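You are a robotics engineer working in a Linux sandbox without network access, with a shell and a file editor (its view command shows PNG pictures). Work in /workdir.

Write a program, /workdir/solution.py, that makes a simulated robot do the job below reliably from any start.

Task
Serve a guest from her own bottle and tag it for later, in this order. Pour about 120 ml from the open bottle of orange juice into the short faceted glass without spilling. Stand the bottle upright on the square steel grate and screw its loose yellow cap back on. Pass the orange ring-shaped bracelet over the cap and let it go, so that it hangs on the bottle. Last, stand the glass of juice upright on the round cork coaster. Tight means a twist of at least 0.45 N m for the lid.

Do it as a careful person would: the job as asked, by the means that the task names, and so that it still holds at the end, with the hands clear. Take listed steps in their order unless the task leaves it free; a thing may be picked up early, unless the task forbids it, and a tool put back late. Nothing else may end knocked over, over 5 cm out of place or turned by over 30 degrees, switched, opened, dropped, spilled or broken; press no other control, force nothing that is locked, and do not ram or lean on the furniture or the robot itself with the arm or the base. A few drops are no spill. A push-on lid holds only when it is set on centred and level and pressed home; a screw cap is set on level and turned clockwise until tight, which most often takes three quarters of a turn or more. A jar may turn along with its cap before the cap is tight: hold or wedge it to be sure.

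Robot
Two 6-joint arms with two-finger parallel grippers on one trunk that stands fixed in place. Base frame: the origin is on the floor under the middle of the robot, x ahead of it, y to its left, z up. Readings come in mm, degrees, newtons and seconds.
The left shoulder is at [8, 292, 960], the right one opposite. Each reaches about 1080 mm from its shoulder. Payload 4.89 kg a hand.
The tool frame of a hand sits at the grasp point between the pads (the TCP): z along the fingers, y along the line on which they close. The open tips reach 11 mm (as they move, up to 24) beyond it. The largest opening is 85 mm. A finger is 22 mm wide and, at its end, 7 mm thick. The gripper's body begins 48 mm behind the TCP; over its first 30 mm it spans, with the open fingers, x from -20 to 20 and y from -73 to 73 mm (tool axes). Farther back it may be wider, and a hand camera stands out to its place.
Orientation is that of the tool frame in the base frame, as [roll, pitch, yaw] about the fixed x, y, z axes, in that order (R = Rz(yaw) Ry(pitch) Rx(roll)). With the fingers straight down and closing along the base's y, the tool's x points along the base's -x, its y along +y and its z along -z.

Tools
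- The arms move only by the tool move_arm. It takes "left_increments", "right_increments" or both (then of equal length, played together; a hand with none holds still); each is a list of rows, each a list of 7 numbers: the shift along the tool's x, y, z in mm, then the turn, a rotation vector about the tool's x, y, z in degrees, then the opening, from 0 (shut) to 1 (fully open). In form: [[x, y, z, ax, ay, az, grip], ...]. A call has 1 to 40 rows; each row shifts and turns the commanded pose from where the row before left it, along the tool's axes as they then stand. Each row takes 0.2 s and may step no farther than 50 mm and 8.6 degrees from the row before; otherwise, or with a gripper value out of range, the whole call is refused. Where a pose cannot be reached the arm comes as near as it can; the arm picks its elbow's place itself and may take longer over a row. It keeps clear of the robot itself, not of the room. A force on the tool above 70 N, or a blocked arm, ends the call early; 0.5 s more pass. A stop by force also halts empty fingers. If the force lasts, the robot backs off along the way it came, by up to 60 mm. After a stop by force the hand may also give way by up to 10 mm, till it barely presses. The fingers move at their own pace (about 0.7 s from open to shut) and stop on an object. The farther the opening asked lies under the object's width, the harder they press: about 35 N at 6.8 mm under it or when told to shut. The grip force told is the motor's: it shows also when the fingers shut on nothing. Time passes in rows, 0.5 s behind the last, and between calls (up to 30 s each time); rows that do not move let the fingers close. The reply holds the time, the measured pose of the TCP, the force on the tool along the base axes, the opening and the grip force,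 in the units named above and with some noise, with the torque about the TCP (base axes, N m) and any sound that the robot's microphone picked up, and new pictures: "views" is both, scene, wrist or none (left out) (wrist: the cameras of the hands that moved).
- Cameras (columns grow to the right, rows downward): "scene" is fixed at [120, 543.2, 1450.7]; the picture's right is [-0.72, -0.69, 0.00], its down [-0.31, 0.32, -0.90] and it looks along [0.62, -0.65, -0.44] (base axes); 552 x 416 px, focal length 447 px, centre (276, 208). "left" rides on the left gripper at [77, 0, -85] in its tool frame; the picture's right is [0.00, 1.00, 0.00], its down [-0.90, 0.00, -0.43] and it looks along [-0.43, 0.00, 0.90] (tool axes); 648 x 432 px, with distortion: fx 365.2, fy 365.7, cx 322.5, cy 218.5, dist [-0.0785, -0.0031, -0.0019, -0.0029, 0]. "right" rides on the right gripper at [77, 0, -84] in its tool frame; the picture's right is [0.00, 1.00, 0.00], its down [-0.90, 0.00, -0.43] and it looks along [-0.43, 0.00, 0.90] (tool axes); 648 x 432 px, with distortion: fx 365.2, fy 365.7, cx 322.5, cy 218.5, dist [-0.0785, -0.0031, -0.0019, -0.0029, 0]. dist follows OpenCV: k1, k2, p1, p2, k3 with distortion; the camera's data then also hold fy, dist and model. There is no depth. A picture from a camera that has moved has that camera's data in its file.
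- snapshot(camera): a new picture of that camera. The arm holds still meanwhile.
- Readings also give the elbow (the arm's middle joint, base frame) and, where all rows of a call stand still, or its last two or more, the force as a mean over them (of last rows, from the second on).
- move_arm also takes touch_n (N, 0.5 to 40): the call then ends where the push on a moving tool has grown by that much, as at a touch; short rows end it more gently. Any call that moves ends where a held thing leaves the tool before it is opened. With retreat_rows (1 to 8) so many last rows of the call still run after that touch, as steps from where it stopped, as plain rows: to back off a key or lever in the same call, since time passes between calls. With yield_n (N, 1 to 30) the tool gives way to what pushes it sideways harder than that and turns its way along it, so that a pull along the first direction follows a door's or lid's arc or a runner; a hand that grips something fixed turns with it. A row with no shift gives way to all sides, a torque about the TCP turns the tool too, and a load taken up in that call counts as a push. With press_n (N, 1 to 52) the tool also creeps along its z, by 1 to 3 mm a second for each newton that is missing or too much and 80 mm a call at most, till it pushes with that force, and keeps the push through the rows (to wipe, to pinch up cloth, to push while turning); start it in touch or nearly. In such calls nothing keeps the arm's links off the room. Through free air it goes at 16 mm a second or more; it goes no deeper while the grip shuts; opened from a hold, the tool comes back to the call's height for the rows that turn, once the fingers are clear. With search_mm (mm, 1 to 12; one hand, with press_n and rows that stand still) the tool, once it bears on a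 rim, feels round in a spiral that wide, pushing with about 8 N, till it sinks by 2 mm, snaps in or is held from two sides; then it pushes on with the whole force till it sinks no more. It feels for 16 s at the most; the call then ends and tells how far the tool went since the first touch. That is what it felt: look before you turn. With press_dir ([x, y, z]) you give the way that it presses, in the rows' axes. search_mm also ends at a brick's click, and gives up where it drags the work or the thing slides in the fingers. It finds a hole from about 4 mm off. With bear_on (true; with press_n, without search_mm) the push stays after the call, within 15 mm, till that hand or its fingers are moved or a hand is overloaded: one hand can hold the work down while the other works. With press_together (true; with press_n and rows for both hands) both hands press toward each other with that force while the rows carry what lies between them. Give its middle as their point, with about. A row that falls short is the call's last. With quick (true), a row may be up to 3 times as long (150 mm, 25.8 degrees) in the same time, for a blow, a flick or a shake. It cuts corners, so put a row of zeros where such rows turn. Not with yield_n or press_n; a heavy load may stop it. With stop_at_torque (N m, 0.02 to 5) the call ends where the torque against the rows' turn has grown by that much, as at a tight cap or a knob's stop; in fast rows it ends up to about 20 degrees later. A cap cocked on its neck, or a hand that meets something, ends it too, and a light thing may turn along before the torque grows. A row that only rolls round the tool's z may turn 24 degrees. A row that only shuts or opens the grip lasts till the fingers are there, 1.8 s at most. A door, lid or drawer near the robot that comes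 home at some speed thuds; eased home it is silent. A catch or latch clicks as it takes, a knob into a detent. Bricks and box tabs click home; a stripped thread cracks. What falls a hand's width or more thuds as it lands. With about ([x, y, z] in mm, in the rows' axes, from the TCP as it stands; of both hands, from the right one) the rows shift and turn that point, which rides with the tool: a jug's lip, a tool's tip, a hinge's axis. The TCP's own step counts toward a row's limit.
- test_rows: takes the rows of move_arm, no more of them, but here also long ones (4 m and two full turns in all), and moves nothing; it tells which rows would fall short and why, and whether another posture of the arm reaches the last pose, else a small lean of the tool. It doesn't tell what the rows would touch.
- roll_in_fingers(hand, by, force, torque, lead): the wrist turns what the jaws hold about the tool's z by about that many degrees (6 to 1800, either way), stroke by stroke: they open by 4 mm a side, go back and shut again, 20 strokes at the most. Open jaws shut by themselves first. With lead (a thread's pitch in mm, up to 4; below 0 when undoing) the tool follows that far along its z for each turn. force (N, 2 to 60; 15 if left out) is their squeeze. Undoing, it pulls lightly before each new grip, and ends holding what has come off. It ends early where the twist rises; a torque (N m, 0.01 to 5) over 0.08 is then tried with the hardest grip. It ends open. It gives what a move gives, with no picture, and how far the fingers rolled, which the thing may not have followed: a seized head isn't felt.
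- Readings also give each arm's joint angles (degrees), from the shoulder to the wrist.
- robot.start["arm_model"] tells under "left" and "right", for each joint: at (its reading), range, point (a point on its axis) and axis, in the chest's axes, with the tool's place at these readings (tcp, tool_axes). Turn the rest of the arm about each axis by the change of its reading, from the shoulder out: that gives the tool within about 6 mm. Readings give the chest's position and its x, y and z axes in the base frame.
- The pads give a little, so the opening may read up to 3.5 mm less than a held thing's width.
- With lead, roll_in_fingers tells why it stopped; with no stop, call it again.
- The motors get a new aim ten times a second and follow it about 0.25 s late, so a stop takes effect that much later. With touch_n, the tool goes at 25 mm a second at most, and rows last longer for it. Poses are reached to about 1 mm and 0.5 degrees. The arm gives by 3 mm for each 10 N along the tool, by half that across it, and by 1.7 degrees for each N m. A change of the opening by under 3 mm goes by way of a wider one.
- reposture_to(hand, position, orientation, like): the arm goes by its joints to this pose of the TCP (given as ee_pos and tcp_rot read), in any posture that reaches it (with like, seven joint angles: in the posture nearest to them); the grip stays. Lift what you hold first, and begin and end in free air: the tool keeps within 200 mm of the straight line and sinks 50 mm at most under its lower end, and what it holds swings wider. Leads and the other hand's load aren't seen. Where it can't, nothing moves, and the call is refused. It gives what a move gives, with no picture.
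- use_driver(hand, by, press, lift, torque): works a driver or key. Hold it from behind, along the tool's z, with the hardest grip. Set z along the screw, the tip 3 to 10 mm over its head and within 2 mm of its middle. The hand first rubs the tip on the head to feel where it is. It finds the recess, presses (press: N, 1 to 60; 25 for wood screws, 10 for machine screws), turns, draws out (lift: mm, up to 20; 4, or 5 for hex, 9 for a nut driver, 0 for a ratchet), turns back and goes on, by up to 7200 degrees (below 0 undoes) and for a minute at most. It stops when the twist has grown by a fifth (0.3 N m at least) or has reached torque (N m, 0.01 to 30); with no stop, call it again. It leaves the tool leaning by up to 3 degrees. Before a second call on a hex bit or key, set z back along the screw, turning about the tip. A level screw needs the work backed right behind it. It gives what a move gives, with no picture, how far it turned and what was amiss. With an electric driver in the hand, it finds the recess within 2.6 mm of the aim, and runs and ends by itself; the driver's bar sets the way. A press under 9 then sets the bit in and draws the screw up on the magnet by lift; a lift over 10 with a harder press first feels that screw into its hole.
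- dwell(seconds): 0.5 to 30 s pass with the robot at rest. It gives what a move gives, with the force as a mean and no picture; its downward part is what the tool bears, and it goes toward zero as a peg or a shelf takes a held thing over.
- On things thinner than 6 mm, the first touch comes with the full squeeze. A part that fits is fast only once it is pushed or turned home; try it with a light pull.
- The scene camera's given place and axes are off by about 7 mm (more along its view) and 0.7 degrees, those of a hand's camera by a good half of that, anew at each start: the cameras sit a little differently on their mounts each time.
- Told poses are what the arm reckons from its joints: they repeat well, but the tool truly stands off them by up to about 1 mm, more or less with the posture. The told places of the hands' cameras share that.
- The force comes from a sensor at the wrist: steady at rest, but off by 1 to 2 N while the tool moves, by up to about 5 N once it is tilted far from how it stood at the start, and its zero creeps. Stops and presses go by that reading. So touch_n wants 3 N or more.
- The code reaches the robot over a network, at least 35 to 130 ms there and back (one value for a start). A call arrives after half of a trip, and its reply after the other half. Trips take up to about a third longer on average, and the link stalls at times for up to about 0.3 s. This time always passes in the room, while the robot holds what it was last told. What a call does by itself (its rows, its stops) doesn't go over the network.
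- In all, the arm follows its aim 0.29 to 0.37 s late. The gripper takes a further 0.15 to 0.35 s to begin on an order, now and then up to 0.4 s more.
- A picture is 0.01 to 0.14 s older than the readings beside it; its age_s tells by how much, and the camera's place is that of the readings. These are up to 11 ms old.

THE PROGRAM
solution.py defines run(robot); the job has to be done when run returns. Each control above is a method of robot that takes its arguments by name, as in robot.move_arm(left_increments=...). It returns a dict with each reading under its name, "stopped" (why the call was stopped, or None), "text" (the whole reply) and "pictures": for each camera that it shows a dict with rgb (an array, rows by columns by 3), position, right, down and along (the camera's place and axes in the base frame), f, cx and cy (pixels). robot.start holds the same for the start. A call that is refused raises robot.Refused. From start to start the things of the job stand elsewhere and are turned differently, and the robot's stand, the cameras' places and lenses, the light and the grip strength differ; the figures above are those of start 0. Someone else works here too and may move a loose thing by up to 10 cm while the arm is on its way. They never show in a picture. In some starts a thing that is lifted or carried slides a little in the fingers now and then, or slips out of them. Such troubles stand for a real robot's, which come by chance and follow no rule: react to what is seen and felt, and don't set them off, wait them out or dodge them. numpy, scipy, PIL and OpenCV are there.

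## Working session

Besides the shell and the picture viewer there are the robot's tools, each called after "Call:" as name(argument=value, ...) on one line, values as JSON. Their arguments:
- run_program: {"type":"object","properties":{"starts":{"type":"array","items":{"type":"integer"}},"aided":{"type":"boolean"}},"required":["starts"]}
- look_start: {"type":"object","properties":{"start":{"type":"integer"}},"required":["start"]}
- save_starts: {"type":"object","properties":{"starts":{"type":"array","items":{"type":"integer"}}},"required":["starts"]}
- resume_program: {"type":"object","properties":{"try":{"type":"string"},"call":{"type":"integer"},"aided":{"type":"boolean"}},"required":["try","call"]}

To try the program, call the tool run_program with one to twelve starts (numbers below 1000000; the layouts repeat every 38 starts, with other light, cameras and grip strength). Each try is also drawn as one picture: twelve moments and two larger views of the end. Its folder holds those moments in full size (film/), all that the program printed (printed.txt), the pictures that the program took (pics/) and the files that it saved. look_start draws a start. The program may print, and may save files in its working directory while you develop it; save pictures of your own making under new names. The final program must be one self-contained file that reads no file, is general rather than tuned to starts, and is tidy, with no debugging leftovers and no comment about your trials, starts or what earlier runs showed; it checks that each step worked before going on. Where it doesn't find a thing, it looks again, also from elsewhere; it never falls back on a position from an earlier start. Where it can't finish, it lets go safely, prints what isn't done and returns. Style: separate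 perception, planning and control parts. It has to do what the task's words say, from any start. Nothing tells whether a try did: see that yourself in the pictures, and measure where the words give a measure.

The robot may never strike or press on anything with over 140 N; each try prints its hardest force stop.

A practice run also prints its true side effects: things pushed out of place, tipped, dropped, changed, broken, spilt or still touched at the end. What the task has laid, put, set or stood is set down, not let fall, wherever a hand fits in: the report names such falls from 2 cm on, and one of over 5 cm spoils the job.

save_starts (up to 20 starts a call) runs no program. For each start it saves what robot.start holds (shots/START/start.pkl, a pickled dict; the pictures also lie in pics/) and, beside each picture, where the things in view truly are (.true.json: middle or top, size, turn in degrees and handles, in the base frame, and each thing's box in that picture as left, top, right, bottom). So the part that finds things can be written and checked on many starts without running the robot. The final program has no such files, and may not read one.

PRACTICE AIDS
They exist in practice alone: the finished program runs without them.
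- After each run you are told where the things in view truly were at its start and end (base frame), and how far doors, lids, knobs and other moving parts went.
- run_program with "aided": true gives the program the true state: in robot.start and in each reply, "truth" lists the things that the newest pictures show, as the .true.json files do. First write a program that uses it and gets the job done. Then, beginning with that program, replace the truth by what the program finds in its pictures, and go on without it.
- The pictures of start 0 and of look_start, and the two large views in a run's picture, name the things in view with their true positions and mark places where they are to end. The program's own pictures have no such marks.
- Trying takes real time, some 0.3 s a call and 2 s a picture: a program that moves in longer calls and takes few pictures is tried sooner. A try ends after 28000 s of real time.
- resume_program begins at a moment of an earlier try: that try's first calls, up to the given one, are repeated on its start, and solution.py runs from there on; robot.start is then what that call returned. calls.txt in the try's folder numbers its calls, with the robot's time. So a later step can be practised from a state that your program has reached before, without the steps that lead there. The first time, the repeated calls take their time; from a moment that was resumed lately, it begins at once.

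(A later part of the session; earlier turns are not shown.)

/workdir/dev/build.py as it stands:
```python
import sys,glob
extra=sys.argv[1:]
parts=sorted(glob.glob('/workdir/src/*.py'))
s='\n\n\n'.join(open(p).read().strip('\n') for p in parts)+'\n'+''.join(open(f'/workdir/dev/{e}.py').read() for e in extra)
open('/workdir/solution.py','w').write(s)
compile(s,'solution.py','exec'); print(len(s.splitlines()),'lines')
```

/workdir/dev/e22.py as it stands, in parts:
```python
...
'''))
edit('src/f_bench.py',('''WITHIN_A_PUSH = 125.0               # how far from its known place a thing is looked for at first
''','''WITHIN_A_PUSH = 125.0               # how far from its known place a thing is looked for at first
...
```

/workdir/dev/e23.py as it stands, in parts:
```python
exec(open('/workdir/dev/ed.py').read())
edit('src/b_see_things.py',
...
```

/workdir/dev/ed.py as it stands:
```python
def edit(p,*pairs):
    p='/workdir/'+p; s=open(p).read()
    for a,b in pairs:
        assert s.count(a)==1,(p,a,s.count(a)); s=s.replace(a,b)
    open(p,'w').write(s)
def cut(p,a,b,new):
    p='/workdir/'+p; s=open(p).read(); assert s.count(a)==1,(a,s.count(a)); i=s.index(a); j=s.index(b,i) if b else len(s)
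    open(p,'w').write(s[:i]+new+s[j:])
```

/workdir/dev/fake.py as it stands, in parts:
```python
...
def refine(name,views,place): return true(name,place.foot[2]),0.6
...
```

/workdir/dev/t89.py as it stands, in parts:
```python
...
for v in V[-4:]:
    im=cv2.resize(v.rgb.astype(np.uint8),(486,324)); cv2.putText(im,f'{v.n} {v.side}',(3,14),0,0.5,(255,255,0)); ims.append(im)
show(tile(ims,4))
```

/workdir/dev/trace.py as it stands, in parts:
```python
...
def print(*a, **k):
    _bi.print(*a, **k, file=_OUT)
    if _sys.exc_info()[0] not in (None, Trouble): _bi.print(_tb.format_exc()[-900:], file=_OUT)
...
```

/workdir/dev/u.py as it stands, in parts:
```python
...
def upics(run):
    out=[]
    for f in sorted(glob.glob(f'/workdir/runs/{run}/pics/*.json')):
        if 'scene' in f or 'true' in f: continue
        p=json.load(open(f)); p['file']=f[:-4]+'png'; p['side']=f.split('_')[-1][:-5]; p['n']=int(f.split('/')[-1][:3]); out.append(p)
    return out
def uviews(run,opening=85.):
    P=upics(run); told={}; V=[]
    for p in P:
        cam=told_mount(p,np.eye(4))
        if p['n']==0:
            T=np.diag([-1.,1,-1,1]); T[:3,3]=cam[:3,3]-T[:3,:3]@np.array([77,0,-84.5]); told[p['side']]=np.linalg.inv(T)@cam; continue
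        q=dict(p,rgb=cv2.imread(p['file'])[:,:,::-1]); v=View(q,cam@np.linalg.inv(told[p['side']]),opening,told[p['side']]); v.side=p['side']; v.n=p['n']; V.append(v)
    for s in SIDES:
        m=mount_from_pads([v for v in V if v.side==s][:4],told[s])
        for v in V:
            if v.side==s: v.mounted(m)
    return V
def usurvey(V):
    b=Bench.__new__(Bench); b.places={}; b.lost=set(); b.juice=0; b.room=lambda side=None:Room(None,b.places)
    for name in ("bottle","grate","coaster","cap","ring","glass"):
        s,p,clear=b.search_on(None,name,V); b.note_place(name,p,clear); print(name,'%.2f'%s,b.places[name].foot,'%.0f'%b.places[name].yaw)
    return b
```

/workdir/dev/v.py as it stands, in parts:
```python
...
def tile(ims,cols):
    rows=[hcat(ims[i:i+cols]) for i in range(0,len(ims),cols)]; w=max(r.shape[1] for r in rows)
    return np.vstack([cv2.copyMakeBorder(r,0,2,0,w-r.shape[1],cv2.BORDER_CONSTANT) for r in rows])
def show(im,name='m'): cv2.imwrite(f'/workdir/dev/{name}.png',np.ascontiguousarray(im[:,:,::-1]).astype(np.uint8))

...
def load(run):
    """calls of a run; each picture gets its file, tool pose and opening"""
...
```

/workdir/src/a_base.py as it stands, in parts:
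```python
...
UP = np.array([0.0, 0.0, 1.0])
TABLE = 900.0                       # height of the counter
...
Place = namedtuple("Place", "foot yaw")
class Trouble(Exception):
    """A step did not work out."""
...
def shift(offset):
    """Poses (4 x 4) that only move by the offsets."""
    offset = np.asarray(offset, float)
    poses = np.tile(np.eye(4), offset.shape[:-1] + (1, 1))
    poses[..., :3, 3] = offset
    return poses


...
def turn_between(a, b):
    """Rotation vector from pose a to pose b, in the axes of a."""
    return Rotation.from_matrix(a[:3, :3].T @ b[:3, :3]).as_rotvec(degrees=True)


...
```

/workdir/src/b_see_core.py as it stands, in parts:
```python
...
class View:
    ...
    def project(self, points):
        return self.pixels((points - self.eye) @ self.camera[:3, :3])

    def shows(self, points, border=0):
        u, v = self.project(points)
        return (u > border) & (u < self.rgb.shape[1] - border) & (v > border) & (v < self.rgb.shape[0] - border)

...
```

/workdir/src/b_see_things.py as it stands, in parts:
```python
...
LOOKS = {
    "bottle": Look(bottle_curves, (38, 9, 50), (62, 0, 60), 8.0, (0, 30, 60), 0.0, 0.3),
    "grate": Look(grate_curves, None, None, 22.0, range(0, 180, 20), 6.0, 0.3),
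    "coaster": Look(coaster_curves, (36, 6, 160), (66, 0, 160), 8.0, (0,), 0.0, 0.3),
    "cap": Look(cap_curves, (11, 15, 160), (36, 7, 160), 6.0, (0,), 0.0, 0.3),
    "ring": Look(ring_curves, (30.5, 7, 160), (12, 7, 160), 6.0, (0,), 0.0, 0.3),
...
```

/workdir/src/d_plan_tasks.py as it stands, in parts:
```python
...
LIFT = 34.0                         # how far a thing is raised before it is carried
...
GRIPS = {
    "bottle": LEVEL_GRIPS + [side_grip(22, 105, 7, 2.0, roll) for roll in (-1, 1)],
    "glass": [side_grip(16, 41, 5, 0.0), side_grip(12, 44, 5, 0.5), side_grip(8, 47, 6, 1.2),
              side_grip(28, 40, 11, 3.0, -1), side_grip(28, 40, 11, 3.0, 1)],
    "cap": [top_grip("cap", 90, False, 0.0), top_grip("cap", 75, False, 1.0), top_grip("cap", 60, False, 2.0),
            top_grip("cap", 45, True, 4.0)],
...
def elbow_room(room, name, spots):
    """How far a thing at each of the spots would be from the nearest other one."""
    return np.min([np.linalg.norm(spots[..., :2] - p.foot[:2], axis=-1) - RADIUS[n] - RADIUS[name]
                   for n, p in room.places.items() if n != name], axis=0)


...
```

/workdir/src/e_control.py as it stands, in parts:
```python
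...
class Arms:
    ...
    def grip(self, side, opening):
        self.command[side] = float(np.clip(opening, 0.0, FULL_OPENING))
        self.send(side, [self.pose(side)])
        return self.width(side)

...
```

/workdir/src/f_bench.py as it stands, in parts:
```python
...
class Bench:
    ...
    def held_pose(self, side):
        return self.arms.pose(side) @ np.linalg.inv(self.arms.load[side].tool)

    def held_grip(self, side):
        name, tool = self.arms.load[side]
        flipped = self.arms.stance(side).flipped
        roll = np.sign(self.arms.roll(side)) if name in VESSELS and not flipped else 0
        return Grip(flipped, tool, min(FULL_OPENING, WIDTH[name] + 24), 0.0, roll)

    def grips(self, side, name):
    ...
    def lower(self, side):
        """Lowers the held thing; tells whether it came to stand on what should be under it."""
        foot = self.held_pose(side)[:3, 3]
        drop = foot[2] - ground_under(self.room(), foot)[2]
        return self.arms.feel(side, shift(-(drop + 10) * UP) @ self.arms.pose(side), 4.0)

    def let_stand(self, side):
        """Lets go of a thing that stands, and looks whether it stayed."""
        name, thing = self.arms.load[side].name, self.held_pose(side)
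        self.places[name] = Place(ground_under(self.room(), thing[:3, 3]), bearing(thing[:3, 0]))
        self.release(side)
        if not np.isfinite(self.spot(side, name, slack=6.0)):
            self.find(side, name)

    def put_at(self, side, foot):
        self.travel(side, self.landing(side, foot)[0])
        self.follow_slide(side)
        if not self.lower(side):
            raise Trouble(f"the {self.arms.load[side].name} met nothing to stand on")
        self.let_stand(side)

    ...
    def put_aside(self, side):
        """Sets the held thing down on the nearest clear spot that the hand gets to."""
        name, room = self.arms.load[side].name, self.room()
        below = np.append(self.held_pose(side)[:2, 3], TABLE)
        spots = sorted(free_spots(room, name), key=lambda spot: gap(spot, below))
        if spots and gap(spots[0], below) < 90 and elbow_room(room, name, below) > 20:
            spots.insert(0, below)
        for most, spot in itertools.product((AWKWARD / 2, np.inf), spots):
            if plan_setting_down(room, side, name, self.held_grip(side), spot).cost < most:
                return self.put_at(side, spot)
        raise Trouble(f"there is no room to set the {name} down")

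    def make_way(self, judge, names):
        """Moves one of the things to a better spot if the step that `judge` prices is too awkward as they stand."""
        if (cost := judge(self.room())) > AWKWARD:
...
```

```bash
cd /workdir; cat > dev/e24.py <<'E'
exec(open('/workdir/dev/ed.py').read())
edit('src/f_bench.py',
('''    def held_grip(self, side):
        name, tool = self.arms.load[side]
''','''    def held_grip(self, side):
        """A hand's grip, to plan with; one that came out a little low counts as high as it was meant to be."""
        name, tool = self.arms.load[side]
        meant = min(GRIPS[name], key=lambda grip: np.linalg.norm(turn_between(grip.tool, tool))).tool
        tool = shift(max(0.0, meant[2, 3] + 1 - tool[2, 3]) * UP) @ tool
'''),
('''        """Sets the held thing down on the nearest clear spot that the hand gets to."""
        name, room = self.arms.load[side].name, self.room()
        below = np.append(self.held_pose(side)[:2, 3], TABLE)
''','''        """Sets the held thing down on the nearest clear spot that the hand gets to, or else right where it is."""
        name, room, thing = self.arms.load[side].name, self.room(), self.held_pose(side)
        below = np.append(thing[:2, 3], TABLE)
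'''),
('''                return self.put_at(side, spot)
        raise Trouble(f"there is no room''','''                return self.put_at(side, spot)
        if thing[2, 2] > 0.99 and thing[2, 3] < TABLE + 2 * LIFT and elbow_room(room, name, below) > 0:
            if self.lower(side):
                return self.let_stand(side)
        raise Trouble(f"there is no room'''))
E
python dev/e24.py; cat > dev/fk2.sh <<'E'
cd /workdir
for s in $1; do
SLOP=$4 python dev/fake.py $s $2 $3 $(seq 0 18) > dev/f0.txt 2>&1 &
SLOP=$4 python dev/fake.py $s $2 $3 $(seq 19 37) > dev/f1.txt 2>&1; wait
echo "seed $s ok $(cat dev/f0.txt dev/f1.txt | grep -c ' ok ')"; cat dev/f0.txt dev/f1.txt | sed "s/'Setback: the [a-z]* arm was the held thing left the tool.',\?//g" | grep -E "FAILED|Setback|unreach|FALL|While|Trace" | cut -c1-330
done
E
bash dev/fk2.sh "11 12 13" 0 0 1.3
```

```text
seed 11 ok 38
seed 12 ok 38
seed 13 ok 38
```

```bash
cd /workdir; bash dev/fk2.sh "14 15 16" 2 2 1.3
```

```text
seed 14 ok 38
3 ok ml 126 t 516 calls 235 cpu 12 ['push glass', 'push glass', 'drop cap', 'drop cap'] ['Setback: the bottle cannot be tipped over the glass.',  ]
4 ok ml 124 t 528 calls 249 cpu 11 ["unreachable left [  3.6   nan   nan   nan -78.8  -3. ] ['work', 'pour', 'make_way', 'take', 'move']", "unreachable left [  3.6   nan   nan   nan -78.8  -3. ] ['pour', 'make_way', 'take', 'move', 'follow']", 'push coaster', 'push cap', 'drop cap', 'upside'] [ ]
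seed 15 ok 38
3 ok ml 122 t 428 calls 194 cpu 9 ['push glass', 'push glass'] ['Setback: the bottle cannot be tipped over the glass.']
16 ok ml 130 t 544 calls 250 cpu 14 ['push ring', 'push bottle', 'drop cap', 'upside', 'drop cap', 'upside'] [  'Setback: the neck is not where it was.']
18 ok ml 124 t 626 calls 277 cpu 15 ['push glass', 'push cap', 'drop cap', 'upside', 'drop ring'] ['Setback: the bottle cannot be tipped over the glass.',  'Setback: the cap cannot be brought over the bottle.', ]
19 ok ml 125 t 429 calls 198 cpu 9 ['push glass', 'push cap', 'drop ring'] ['Setback: the bracelet caught on the cap.']
Still running in the background as job /tmp/bash_jobs.1000/0bfbc6bd5db2 (pid 11256).
```

```bash
cd /workdir; cat > dev/ends.py <<'E'
import sys,glob,cv2,numpy as np
ims=[]
for d in sorted(glob.glob(f'/workdir/runs/{sys.argv[1]}_*')):
    f=sorted(glob.glob(d+'/film/*'))
    im=cv2.imread([x for x in f if x.endswith(('png','jpg'))][-1]); im=cv2.resize(im,(480,int(480*im.shape[0]/im.shape[1])),interpolation=cv2.INTER_AREA)
    cv2.putText(im,d.split('start')[-1],(4,16),0,0.6,(0,255,255),2); ims.append(im)
while len(ims)%4: ims.append(ims[0]*0)
cv2.imwrite('/workdir/dev/m.png',np.vstack([np.hstack(ims[i:i+4]) for i in range(0,len(ims),4)]))
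E
ls runs/028_start2012/film; python dev/ends.py 028
```

```text
00_0s.png
01_18s.png
02_56s.png
03_77s.png
04_94s.png
05_111s.png
06_145s.png
07_174s.png
08_207s.png
09_246s.png
10_308s.png
11_348s.png
```

View /workdir/dev/m.png

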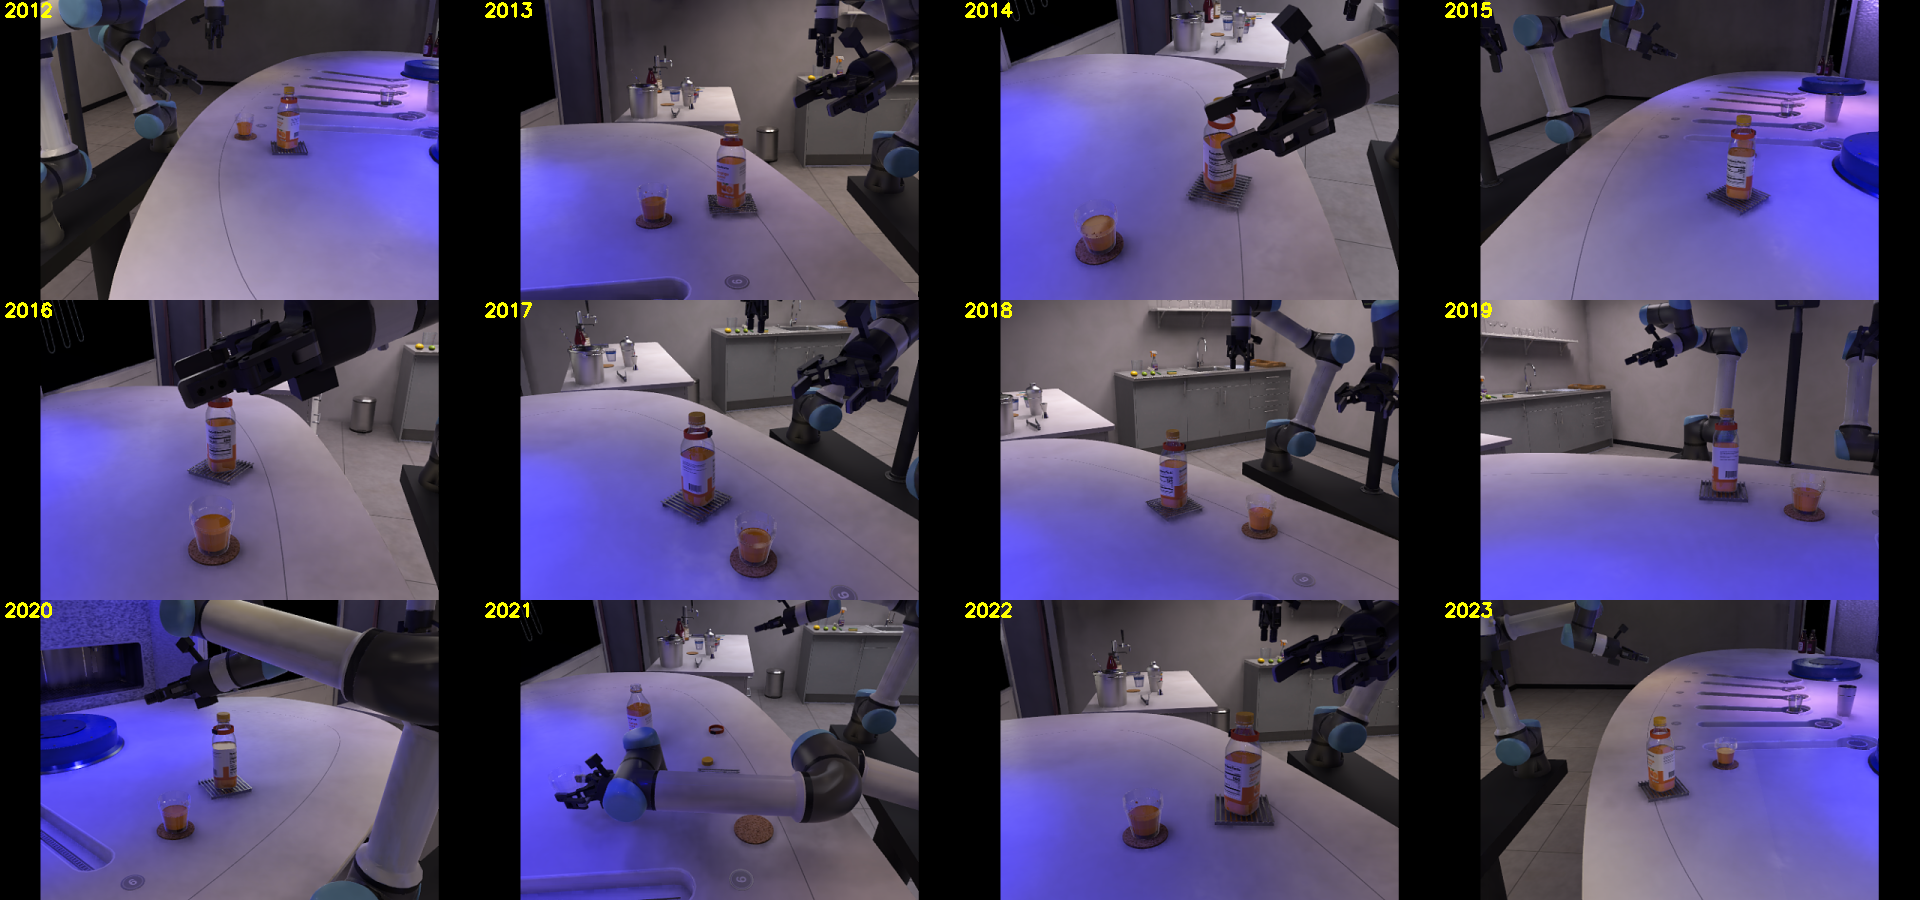

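```bash
cd /workdir; tail -8 /tmp/bash_jobs.1000/0bfbc6bd5db2/stdout; python dev/build.py && python dev/lint.py; cp solution.py dev/final_v3.py
```

```text
seed 15 ok 38
3 ok ml 122 t 428 calls 194 cpu 9 ['push glass', 'push glass'] ['Setback: the bottle cannot be tipped over the glass.']
16 ok ml 130 t 544 calls 250 cpu 14 ['push ring', 'push bottle', 'drop cap', 'upside', 'drop cap', 'upside'] [  'Setback: the neck is not where it was.']
18 ok ml 124 t 626 calls 277 cpu 15 ['push glass', 'push cap', 'drop cap', 'upside', 'drop ring'] ['Setback: the bottle cannot be tipped over the glass.',  'Setback: the cap cannot be brought over the bottle.', ]
19 ok ml 125 t 429 calls 198 cpu 9 ['push glass', 'push cap', 'drop ring'] ['Setback: the bracelet caught on the cap.']
seed 16 ok 38
17 ok ml 128 t 437 calls 208 cpu 9 ['push glass', 'push cap'] ['Setback: there is no way to take the cap.', 'Setback: there is no way to take the cap.', 'Setback: there is no way to take the cap.']
18 ok ml 122 t 534 calls 245 cpu 11 ['push coaster', 'push ring', 'drop cap', 'upside', 'drop cap', 'upside'] [  'Setback: the cap cannot be brought over the bottle.']
2388 lines
unused ['__init__', 'run']
local unused grate_curves {'eye'}
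undefined set()
```

Call:
run_program(starts=[2024,2025,2026,2027,2028,2029,2030,2031,2032,2033,2034,2035])

```text
start 2024: the program ran to its end; ended at 317 s after 201 calls; force stops 0; side effects: none; picture: runs/029_start2024/film.png
truly, at the start (base frame, mm): orange juice bottle middle [758.0, -144.0, 1016.0], turned 57.0 degrees; faceted glass middle [563.0, 254.0, 945.0], turned 94.0 degrees; drip tray grate middle [727.0, 35.0, 907.0], turned 179.0 degrees; guest bracelet middle [578.0, -208.0, 907.0], turned 151.0 degrees; coaster middle [687.0, 196.0, 903.0], turned 102.0 degrees; lid middle [501.0, -100.0, 907.0], turned -90.0 degrees
truly, at the end (base frame, mm): orange juice bottle middle [720.0, 35.0, 1030.0], turned 89.0 degrees; faceted glass middle [688.0, 197.0, 951.0], turned 84.0 degrees; drip tray grate middle [727.0, 35.0, 907.0], turned 179.0 degrees; guest bracelet middle [719.0, 37.0, 1102.0], turned -169.0 degrees; coaster middle [687.0, 196.0, 903.0], turned 102.0 degrees; lid middle [720.0, 35.0, 1143.0], turned 30.0 degrees
The glass holds about 123 ml.
The cap is tightened with 0.63 N m.

start 2025: the program ran to its end; ended at 382 s after 239 calls; force stops 0; side effects: none; picture: runs/029_start2025/film.png
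truly, at the start (base frame, mm): orange juice bottle middle [900.0, 12.0, 1016.0], turned 120.0 degrees; faceted glass middle [913.0, 275.0, 945.0], turned -117.0 degrees; drip tray grate middle [480.0, 131.0, 907.0], turned -89.0 degrees; guest bracelet middle [442.0, -233.0, 907.0], turned -8.0 degrees; coaster middle [511.0, 272.0, 903.0], turned -81.0 degrees; lid middle [600.0, 16.0, 907.0], turned -90.0 degrees
truly, at the end (base frame, mm): orange juice bottle middle [481.0, 132.0, 1030.0], turned 156.0 degrees; faceted glass middle [510.0, 273.0, 951.0], turned -107.0 degrees; drip tray grate middle [480.0, 131.0, 907.0], turned -89.0 degrees; guest bracelet middle [482.0, 130.0, 1101.0], turned 0.0 degrees; coaster middle [511.0, 272.0, 903.0], turned -81.0 degrees; lid middle [481.0, 132.0, 1143.0], turned 50.0 degrees
truly, parts that move: lane six cup carrier slides from 0 (shut) to 607 (open) mm: 0 at the start, 0 to 0 on the way, 0 at the end
The glass holds about 121 ml.
The cap is tightened with 0.72 N m.
Setback: the left arm was stopped in row 14 (left hand): the held thing left the tool; the commanded pose is now the measured one.

start 2026: the program ran to its end; ended at 342 s after 217 calls; force stops 0; side effects: none; picture: runs/029_start2026/film.png
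truly, at the start (base frame, mm): orange juice bottle middle [962.0, -3.0, 1016.0], turned -129.0 degrees; faceted glass middle [967.0, 301.0, 945.0], turned 76.0 degrees; drip tray grate middle [635.0, 161.0, 907.0], turned 115.0 degrees; guest bracelet middle [844.0, -291.0, 907.0], turned 109.0 degrees; coaster middle [972.0, 155.0, 903.0], turned -172.0 degrees
truly, at the end (base frame, mm): orange juice bottle middle [636.0, 161.0, 1030.0], turned -121.0 degrees; faceted glass middle [970.0, 156.0, 951.0], turned 61.0 degrees; drip tray grate middle [635.0, 161.0, 907.0], turned 115.0 degrees; guest bracelet middle [636.0, 162.0, 1102.0], turned 164.0 degrees; coaster middle [972.0, 155.0, 903.0], turned -172.0 degrees; lid middle [636.0, 161.0, 1143.0], turned 28.0 degrees
The glass holds about 123 ml.
The cap is tightened with 0.72 N m.

start 2027: the program ran to its end; ended at 508 s after 318 calls; force stops 0; side effects: none; picture: runs/029_start2027/film.png
truly, at the start (base frame, mm): orange juice bottle middle [833.0, -221.0, 1016.0], turned -111.0 degrees; faceted glass middle [939.0, 354.0, 945.0], turned 179.0 degrees; drip tray grate middle [623.0, 195.0, 907.0], turned -100.0 degrees; guest bracelet middle [594.0, -278.0, 907.0], turned 43.0 degrees; coaster middle [723.0, 347.0, 903.0], turned 9.0 degrees; lid middle [600.0, 19.0, 907.0], turned -90.0 degrees
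truly, at the end (base frame, mm): orange juice bottle middle [620.0, 194.0, 1030.0], turned -119.0 degrees; faceted glass middle [725.0, 346.0, 951.0], turned -176.0 degrees; drip tray grate middle [623.0, 195.0, 907.0], turned -100.0 degrees; guest bracelet middle [621.0, 193.0, 1100.0], turned 62.0 degrees; coaster middle [723.0, 347.0, 903.0], turned 9.0 degrees; lid middle [620.0, 194.0, 1143.0], turned 27.0 degrees
truly, parts that move: lane six cup carrier slides from 0 (shut) to 607 (open) mm: 0 at the start, 0 to 0 on the way, 0 at the end
Setback: the bottle sits badly in the fingers.
Setback: the glass does not stay in one place.
The glass holds about 121 ml.
The cap is tightened with 0.63 N m.
Setback: the left arm was stopped in row 17 (left hand): the held thing left the tool; the commanded pose is now the measured one.

start 2028: the program ran to its end; ended at 375 s after 249 calls; force stops 0; side effects: none; picture: runs/029_start2028/film.png
truly, at the start (base frame, mm): orange juice bottle middle [817.0, -134.0, 1016.0], turned -75.0 degrees; faceted glass middle [968.0, 207.0, 945.0], turned -9.0 degrees; drip tray grate middle [688.0, 20.0, 907.0], turned 169.0 degrees; guest bracelet middle [669.0, -296.0, 907.0], turned -72.0 degrees; coaster middle [811.0, 233.0, 903.0], turned 168.0 degrees; lid middle [621.0, -100.0, 907.0], turned -90.0 degrees
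truly, at the end (base frame, mm): orange juice bottle middle [683.0, 21.0, 1030.0], turned -28.0 degrees; faceted glass middle [812.0, 234.0, 951.0], turned 20.0 degrees; drip tray grate middle [688.0, 20.0, 907.0], turned 169.0 degrees; guest bracelet middle [681.0, 19.0, 1101.0], turned -47.0 degrees; coaster middle [811.0, 233.0, 903.0], turned 168.0 degrees; lid middle [683.0, 21.0, 1143.0], turned -6.0 degrees
Setback: the bottle sits badly in the fingers.
The glass holds about 115 ml.
The cap is tightened with 0.72 N m.

start 2029: the program ran to its end; ended at 326 s after 213 calls; force stops 0; side effects: none; picture: runs/029_start2029/film.png
truly, at the start (base frame, mm): orange juice bottle middle [930.0, -71.0, 1016.0], turned 99.0 degrees; faceted glass middle [862.0, 238.0, 945.0], turned 141.0 degrees; drip tray grate middle [613.0, 186.0, 907.0], turned -17.0 degrees; guest bracelet middle [582.0, -360.0, 907.0], turned 48.0 degrees; coaster middle [445.0, 78.0, 903.0], turned 143.0 degrees
truly, at the end (base frame, mm): orange juice bottle middle [611.0, 189.0, 1030.0], turned 134.0 degrees; faceted glass middle [447.0, 76.0, 951.0], turned 141.0 degrees; drip tray grate middle [613.0, 186.0, 907.0], turned -17.0 degrees; guest bracelet middle [612.0, 188.0, 1101.0], turned 79.0 degrees; coaster middle [445.0, 78.0, 903.0], turned 144.0 degrees; lid middle [611.0, 189.0, 1143.0], turned 26.0 degrees
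The glass holds about 123 ml.
The cap is tightened with 0.63 N m.

start 2030: the program ran to its end; ended at 364 s after 239 calls; force stops 0; side effects: none; picture: runs/029_start2030/film.png
truly, at the start (base frame, mm): orange juice bottle middle [921.0, -167.0, 1016.0], turned 108.0 degrees; faceted glass middle [886.0, 43.0, 945.0], turned 60.0 degrees; drip tray grate middle [706.0, -1.0, 907.0], turned -92.0 degrees; guest bracelet middle [656.0, -394.0, 907.0], turned -134.0 degrees; coaster middle [639.0, 179.0, 903.0], turned -112.0 degrees
truly, at the end (base frame, mm): orange juice bottle middle [699.0, -3.0, 1030.0], turned 122.0 degrees; faceted glass middle [636.0, 176.0, 951.0], turned 85.0 degrees; drip tray grate middle [706.0, -1.0, 907.0], turned -92.0 degrees; guest bracelet middle [697.0, -4.0, 1100.0], turned -90.0 degrees; coaster middle [639.0, 179.0, 903.0], turned -112.0 degrees
Setback: the bottle sits badly in the fingers.
The glass holds about 123 ml.
The cap is tightened with 0.73 N m.

start 2031: the program ran to its end; ended at 368 s after 231 calls; force stops 0; side effects: none; picture: runs/029_start2031/film.png
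truly, at the start (base frame, mm): orange juice bottle middle [988.0, 199.0, 1016.0], turned -147.0 degrees; faceted glass middle [862.0, 229.0, 945.0], turned 37.0 degrees; drip tray grate middle [634.0, -7.0, 907.0], turned 94.0 degrees; guest bracelet middle [767.0, -144.0, 907.0], turned -179.0 degrees; coaster middle [639.0, 149.0, 903.0], turned 83.0 degrees
truly, at the end (base frame, mm): orange juice bottle middle [636.0, -9.0, 1030.0], turned -130.0 degrees; faceted glass middle [642.0, 149.0, 951.0], turned 20.0 degrees; drip tray grate middle [634.0, -7.0, 907.0], turned 94.0 degrees; guest bracelet middle [634.0, -9.0, 1101.0], turned -60.0 degrees; coaster middle [639.0, 149.0, 903.0], turned 83.0 degrees; lid middle [636.0, -9.0, 1143.0], turned 5.0 degrees
The glass holds about 123 ml.
The cap is tightened with 0.64 N m.

start 2032: the program ran to its end; ended at 453 s after 293 calls; force stops 0; side effects: none; picture: runs/029_start2032/film.png
truly, at the start (base frame, mm): orange juice bottle middle [965.0, 61.0, 1016.0], turned -13.0 degrees; faceted glass middle [1014.0, -86.0, 945.0], turned 62.0 degrees; drip tray grate middle [805.0, 131.0, 907.0], turned 21.0 degrees; guest bracelet middle [700.0, -352.0, 907.0], turned -168.0 degrees; coaster middle [597.0, 160.0, 903.0], turned -80.0 degrees; lid middle [703.0, -100.0, 907.0], turned -90.0 degrees
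truly, at the end (base frame, mm): orange juice bottle middle [797.0, 137.0, 1030.0], turned -30.0 degrees; faceted glass middle [590.0, 158.0, 951.0], turned 88.0 degrees; drip tray grate middle [805.0, 131.0, 907.0], turned 21.0 degrees; guest bracelet middle [794.0, 138.0, 1102.0], turned -137.0 degrees; coaster middle [597.0, 160.0, 903.0], turned -80.0 degrees
Setback: the bottle cannot be tipped over the glass.
Setback: the bottle cannot be tipped over the glass.
Setback: the bottle cannot be tipped over the glass.
Setback: the bottle cannot be tipped over the glass.
The glass holds about 115 ml.
The cap is tightened with 0.72 N m.

start 2033: the program ran to its end; ended at 2224 s after 1211 calls; force stops 0; side effects: none; picture: runs/029_start2033/film.png
truly, at the start (base frame, mm): orange juice bottle middle [1064.0, 148.0, 1016.0], turned -14.0 degrees; faceted glass middle [879.0, 307.0, 945.0], turned -139.0 degrees; drip tray grate middle [649.0, 224.0, 907.0], turned -150.0 degrees; guest bracelet middle [1041.0, -25.0, 907.0], turned -28.0 degrees; coaster middle [1014.0, 505.0, 903.0], turned 81.0 degrees
truly, at the end (base frame, mm): orange juice bottle middle [647.0, 226.0, 1030.0], turned -28.0 degrees; faceted glass middle [1021.0, 488.0, 951.0], turned -120.0 degrees; drip tray grate middle [649.0, 224.0, 907.0], turned -150.0 degrees; guest bracelet middle [647.0, 224.0, 1099.0], turned 2.0 degrees; coaster middle [1014.0, 504.0, 903.0], turned 81.0 degrees; lid middle [647.0, 226.0, 1143.0], turned 144.0 degrees
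truly, parts that move: lane six cup carrier slides from 0 (shut) to 607 (open) mm: 0 at the start, 0 to 0 on the way, 0 at the end
The glass holds about 116 ml.
The cap is tightened with 0.64 N m.
Setback: the coaster is nowhere to be seen.
Setback: the coaster is nowhere to be seen.
Setback: the coaster is nowhere to be seen.
Setback: the coaster is nowhere to be seen.
Setback: the coaster is nowhere to be seen.
Setback: the coaster is nowhere to be seen.
Setback: the coaster is nowhere to be seen.
Setback: the coaster is nowhere to be seen.
Setback: the coaster is nowhere to be seen.
Setback: the coaster is nowhere to be seen.
Setback: the coaster is nowhere to be seen.
Not done: stand the bottle on the grate.
Not done: stand the glass on the coaster.

start 2034: the program ran to its end; ended at 331 s after 209 calls; force stops 0; side effects: none; picture: runs/029_start2034/film.png
truly, at the start (base frame, mm): orange juice bottle middle [762.0, -181.0, 1016.0], turned -135.0 degrees; faceted glass middle [1031.0, -36.0, 945.0], turned -54.0 degrees; drip tray grate middle [587.0, 54.0, 907.0], turned 146.0 degrees; guest bracelet middle [1038.0, -244.0, 907.0], turned 42.0 degrees; coaster middle [987.0, 212.0, 903.0], turned 78.0 degrees
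truly, at the end (base frame, mm): orange juice bottle middle [584.0, 54.0, 1030.0], turned -129.0 degrees; faceted glass middle [987.0, 210.0, 951.0], turned -44.0 degrees; drip tray grate middle [587.0, 54.0, 907.0], turned 146.0 degrees; guest bracelet middle [587.0, 54.0, 1100.0], turned 80.0 degrees; coaster middle [987.0, 212.0, 903.0], turned 78.0 degrees; lid middle [584.0, 54.0, 1143.0], turned 26.0 degrees
The glass holds about 110 ml.
The cap is tightened with 0.63 N m.

start 2035: the program ran to its end; ended at 365 s after 233 calls; force stops 0; side effects: none; picture: runs/029_start2035/film.png
truly, at the start (base frame, mm): orange juice bottle middle [537.0, -20.0, 1016.0], turned -80.0 degrees; faceted glass middle [850.0, -120.0, 945.0], turned 169.0 degrees; drip tray grate middle [695.0, 51.0, 907.0], turned -52.0 degrees; guest bracelet middle [705.0, -333.0, 907.0], turned -128.0 degrees; coaster middle [811.0, 237.0, 903.0], turned -111.0 degrees
truly, at the end (base frame, mm): orange juice bottle middle [691.0, 54.0, 1030.0], turned -56.0 degrees; faceted glass middle [811.0, 236.0, 951.0], turned -106.0 degrees; drip tray grate middle [695.0, 51.0, 907.0], turned -52.0 degrees; guest bracelet middle [686.0, 53.0, 1100.0], turned -87.0 degrees; coaster middle [811.0, 237.0, 903.0], turned -111.0 degrees; lid middle [691.0, 54.0, 1143.0], turned 22.0 degrees
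The glass holds about 121 ml.
The cap is tightened with 0.71 N m.
```

```bash
cd /workdir; sed -n 185,262p runs/029_start2033/calls.txt | tr '\n' ';'; echo; cat > dev/t91.py <<'E'
exec(open('/workdir/dev/u.py').read())
warnings.simplefilter('ignore')
_up=upics
upics=lambda run:_up(run)[:110]
V=uviews('029_start2033')
pickle.dump(None,open('/tmp/x','wb'))
b=usurvey(V[:8])
T=np.array([1014,505,900.])
for v in V[:8]:
    if v.shows(T): p,s=refine(LOOKS['coaster'],[v],Place(T,0)); print(v.n,v.side,p.foot,'%.2f'%s, v.project(T))
for i,v in enumerate(V[60:],60): print(i,v.n,v.side,v.tool[:3,3].round(),v.tool[:3,2].round(2))
E
python dev/t91.py
```

```text
185 292.1 s reposture_to;186 294.8 s move_arm;187 294.9 s snapshot;188 297.7 s move_arm;189 297.8 s snapshot;190 301.6 s move_arm;191 303.5 s move_arm;192 305.6 s move_arm;193 305.8 s snapshot;194 309.6 s move_arm;195 310.7 s move_arm;196 310.8 s snapshot;197 311.9 s move_arm;198 312.1 s snapshot;199 315.8 s move_arm;200 315.9 s snapshot;201 316.0 s snapshot;202 321.8 s move_arm;203 321.9 s snapshot;204 323.3 s move_arm;205 327.2 s move_arm;206 327.3 s snapshot;207 329.2 s move_arm;208 329.3 s snapshot;209 330.8 s move_arm;210 330.9 s snapshot;211 332.7 s move_arm;212 333.9 s move_arm;213 337.6 s move_arm;214 339.2 s move_arm;215 343.8 s reposture_to;216 345.6 s move_arm;217 345.8 s snapshot;218 347.6 s move_arm;219 347.7 s snapshot;220 349.3 s move_arm;221 349.4 s snapshot;222 352.3 s move_arm;223 356.9 s reposture_to;224 359.1 s move_arm;225 359.2 s snapshot;226 362.1 s move_arm;227 364.9 s move_arm;228 365.0 s snapshot;229 367.0 s move_arm;230 367.1 s snapshot;231 369.6 s move_arm;232 369.7 s snapshot;233 373.2 s move_arm;234 377.8 s reposture_to;235 380.9 s move_arm;236 381.0 s snapshot;237 384.3 s move_arm;238 386.5 s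 move_arm;239 391.1 s reposture_to;240 392.6 s move_arm;241 392.7 s snapshot;242 394.5 s move_arm;243 394.6 s snapshot;244 396.2 s move_arm;245 396.3 s snapshot;246 399.2 s move_arm;247 400.3 s move_arm;248 404.9 s reposture_to;249 406.7 s move_arm;250 406.8 s snapshot;251 409.1 s move_arm;252 410.5 s move_arm;253 415.1 s reposture_to;254 416.5 s move_arm;255 416.6 s snapshot;256 419.3 s move_arm;257 419.4 s snapshot;258 421.2 s move_arm;259 421.3 s snapshot;260 425.1 s move_arm;261 429.6 s reposture_to;262 431.3 s move_arm;
bottle 0.44 [1065.41  148.57  900.  ] -9
grate 0.32 [645.   223.32 900.  ] 120
coaster 0.48 [1013.05  504.84  900.  ] 0
cap 0.39 [790.1  148.77 900.  ] 0
ring 0.44 [1040.77  -22.15  900.  ] 230
glass 0.21 [877.51 309.51 900.  ] 0
3 left [979.35 470.35 900.  ] 0.00 (array(507.384, dtype=float32), np.float32(421.37482))
6 left [979.35 470.35 900.  ] 0.00 (array(547.91, dtype=float32), np.float32(357.04675))
8 left [1011.13  505.21  900.  ] 0.75 (array(590.087, dtype=float32), np.float32(195.8766))
13 left [1015.82  504.37  900.  ] 0.76 (array(104.594, dtype=float32), np.float32(178.93716))
60 105 right [ 819. -330. 1200.] [ 0.32  0.12 -0.94]
61 106 right [ 650. -331. 1220.] [ 0.86  0.3  -0.42]
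62 106 left [ 340.  170. 1260.] [ 0. -0. -1.]
63 106 left [ 550.  169. 1229.] [-0. -0. -1.]
64 106 right [ 737.  229. 1010.] [0.87 0.5  0.  ]
65 107 left [ 700.  170. 1199.] [ 0.33 -0.06 -0.94]
66 107 left [ 528.  171. 1220.] [ 0.89 -0.16 -0.42]
67 107 right [ 339. -230. 1259.] [-0.   -0.01 -1.  ]
68 108 right [ 550. -229. 1230.] [-0.    0.01 -1.  ]
69 108 right [ 699. -228. 1200.] [ 0.34  0.06 -0.94]
70 108 right [ 529. -229. 1219.] [ 0.9   0.15 -0.42]
71 108 right [ 737.  229. 1010.] [0.87 0.5  0.  ]
72 109 left [ 455.  282. 1234.] [ 0.75 -0.2  -0.63]
73 109 right [ 507.   91. 1232.] [ 0.55  0.55 -0.63]
74 109 left [ 829.  439. 1160.] [ 0.75  0.2  -0.63]
75 109 right [ 697.  170. 1231.] [ 0.67  0.67 -0.33]
76 110 left [ 380.   29. 1259.] [ 0.    0.01 -1.  ]
77 110 left [ 590.   31. 1229.] [-0. -0. -1.]
78 110 right [ 737.  229. 1010.] [0.87 0.5  0.  ]
79 111 left [ 740.   30. 1200.] [ 0.33  0.09 -0.94]
80 111 left [ 569.   30. 1219.] [ 0.88  0.23 -0.42]
81 111 right [ 379.  -89. 1259.] [-0. -0. -1.]
82 111 left [ 859.  457. 1009.] [ 0.98  0.18 -0.01]
83 112 right [ 591.  -89. 1229.] [-0.    0.01 -1.  ]
84 112 right [ 738.  -90. 1200.] [ 0.33 -0.09 -0.94]
85 112 right [ 570.  -89. 1219.] [ 0.87 -0.24 -0.43]
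86 113 left [ 460.  269. 1259.] [-0.01  0.   -1.  ]
87 113 left [ 670.  270. 1231.] [ 0.    0.01 -1.  ]
88 113 left [ 820.  270. 1199.] [ 0.32 -0.11 -0.94]
89 114 left [ 649.  270. 1219.] [ 0.85 -0.31 -0.42]
90 114 right [ 460. -330. 1259.] [ 0.  0. -1.]
91 114 right [ 667. -330. 1231.] [-0. -0. -1.]
92 114 right [ 819. -330. 1199.] [ 0.32  0.12 -0.94]
93 114 right [ 737.  229. 1010.] [0.87 0.5  0.  ]
94 115 right [ 649. -331. 1220.] [ 0.85  0.3  -0.42]
95 115 left [ 340.  169. 1259.] [-0.  0. -1.]
96 116 left [ 551.  171. 1230.] [-0.01  0.   -1.  ]
97 116 left [ 699.  170. 1200.] [ 0.35 -0.06 -0.94]
98 116 left [ 529.  170. 1219.] [ 0.89 -0.16 -0.42]
99 116 right [ 737.  229. 1010.] [0.87 0.5  0.  ]
100 117 right [ 339. -229. 1260.] [-0. -0. -1.]
101 117 right [ 549. -230. 1229.] [-0.01 -0.   -1.  ]
102 117 right [ 698. -229. 1199.] [ 0.34  0.06 -0.94]
103 118 right [ 529. -230. 1221.] [ 0.89  0.15 -0.42]
104 118 left [ 455.  282. 1234.] [ 0.75 -0.2  -0.63]
105 118 right [ 505.   91. 1233.] [ 0.55  0.55 -0.63]
106 119 left [ 827.  440. 1161.] [ 0.75  0.2  -0.63]
107 119 right [ 697.  169. 1229.] [ 0.67  0.66 -0.33]
```

```bash
cd /workdir; sed -i "s/    return out\ndef uviews/XX/" dev/u.py; python - <<'E'
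s=open('/workdir/dev/u.py').read()
s=s.replace("p['n']=int(f.split('/')[-1][:3]); out.append(p)\n    return out","p['n']=int(f.split('/')[-1].split('_')[0]); out.append(p)\n    return sorted(out,key=lambda p:p['n'])")
s=s.replace("def uviews(run,opening=85.):\n    P=upics(run)","def uviews(run,opening=85.,most=200):\n    P=upics(run)[:most]")
open('/workdir/dev/u.py','w').write(s)
E
cat > dev/t91.py <<'E'
exec(open('/workdir/dev/u.py').read())
warnings.simplefilter('ignore')
V=uviews('029_start2033',most=100)
for i,v in enumerate(V[62:88],62): print(i,v.n,v.side,v.tool[:3,3].round(),v.tool[:3,2].round(2))
ims=[]
for v in V[68:84]:
    im=cv2.resize(v.rgb.astype(np.uint8),(486,324)); cv2.putText(im,f'{v.n} {v.side}',(3,14),0,0.5,(255,255,0)); ims.append(im)
show(tile(ims,4))
E
python dev/t91.py
```

```text
62 160 left [ 647.  226. 1239.] [ 0.25 -0.08 -0.97]
63 164 right [ 606.  108. 1059.] [0.35 0.94 0.  ]
64 166 right [ 621.  161. 1009.] [0.34 0.94 0.  ]
65 170 right [ 648.  230. 1009.] [0.34 0.94 0.  ]
66 172 left [ 648.  228. 1197.] [-0.01  0.   -1.  ]
67 186 left [ 648.  226. 1235.] [-0.    0.01 -1.  ]
68 192 right [1034.  -24.  995.] [ 0.64  0.45 -0.62]
69 195 right [1038.  -26.  957.] [ 0.65  0.44 -0.62]
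70 199 right [1038.  -25.  921.] [ 0.64  0.45 -0.61]
71 201 right [1038.  -25.  954.] [ 0.64  0.45 -0.62]
72 203 right [ 645.  222. 1199.] [ 0.33  0.71 -0.62]
73 210 right [ 646.  223. 1190.] [ 0.33  0.71 -0.62]
74 217 left [756. 349. 976.] [ 0.93 -0.25 -0.27]
75 219 left [801. 329. 940.] [ 0.93 -0.25 -0.27]
76 223 left [872. 309. 975.] [ 0.93 -0.25 -0.28]
77 227 right [ 865.  -37. 1175.] [ 0.19  0.71 -0.68]
78 229 right [ 872.  -52. 1176.] [ 0.19  0.71 -0.68]
79 231 left [1014.  489.  981.] [ 0.96  0.08 -0.28]
80 232 right [ 872.  -52. 1175.] [ 0.19  0.71 -0.68]
81 234 right [ 872.  -52. 1176.] [ 0.19  0.71 -0.68]
82 238 left [888. 478. 982.] [ 0.96  0.08 -0.28]
83 240 left [ 828.  440. 1162.] [ 0.75  0.2  -0.63]
84 242 left [ 732.  415. 1116.] [ 0.9   0.24 -0.35]
85 250 left [ 380.   29. 1260.] [ 0.    0.01 -1.  ]
86 252 left [ 591.   31. 1228.] [-0.   -0.01 -1.  ]
87 254 left [ 740.   29. 1200.] [ 0.33  0.09 -0.94]
```

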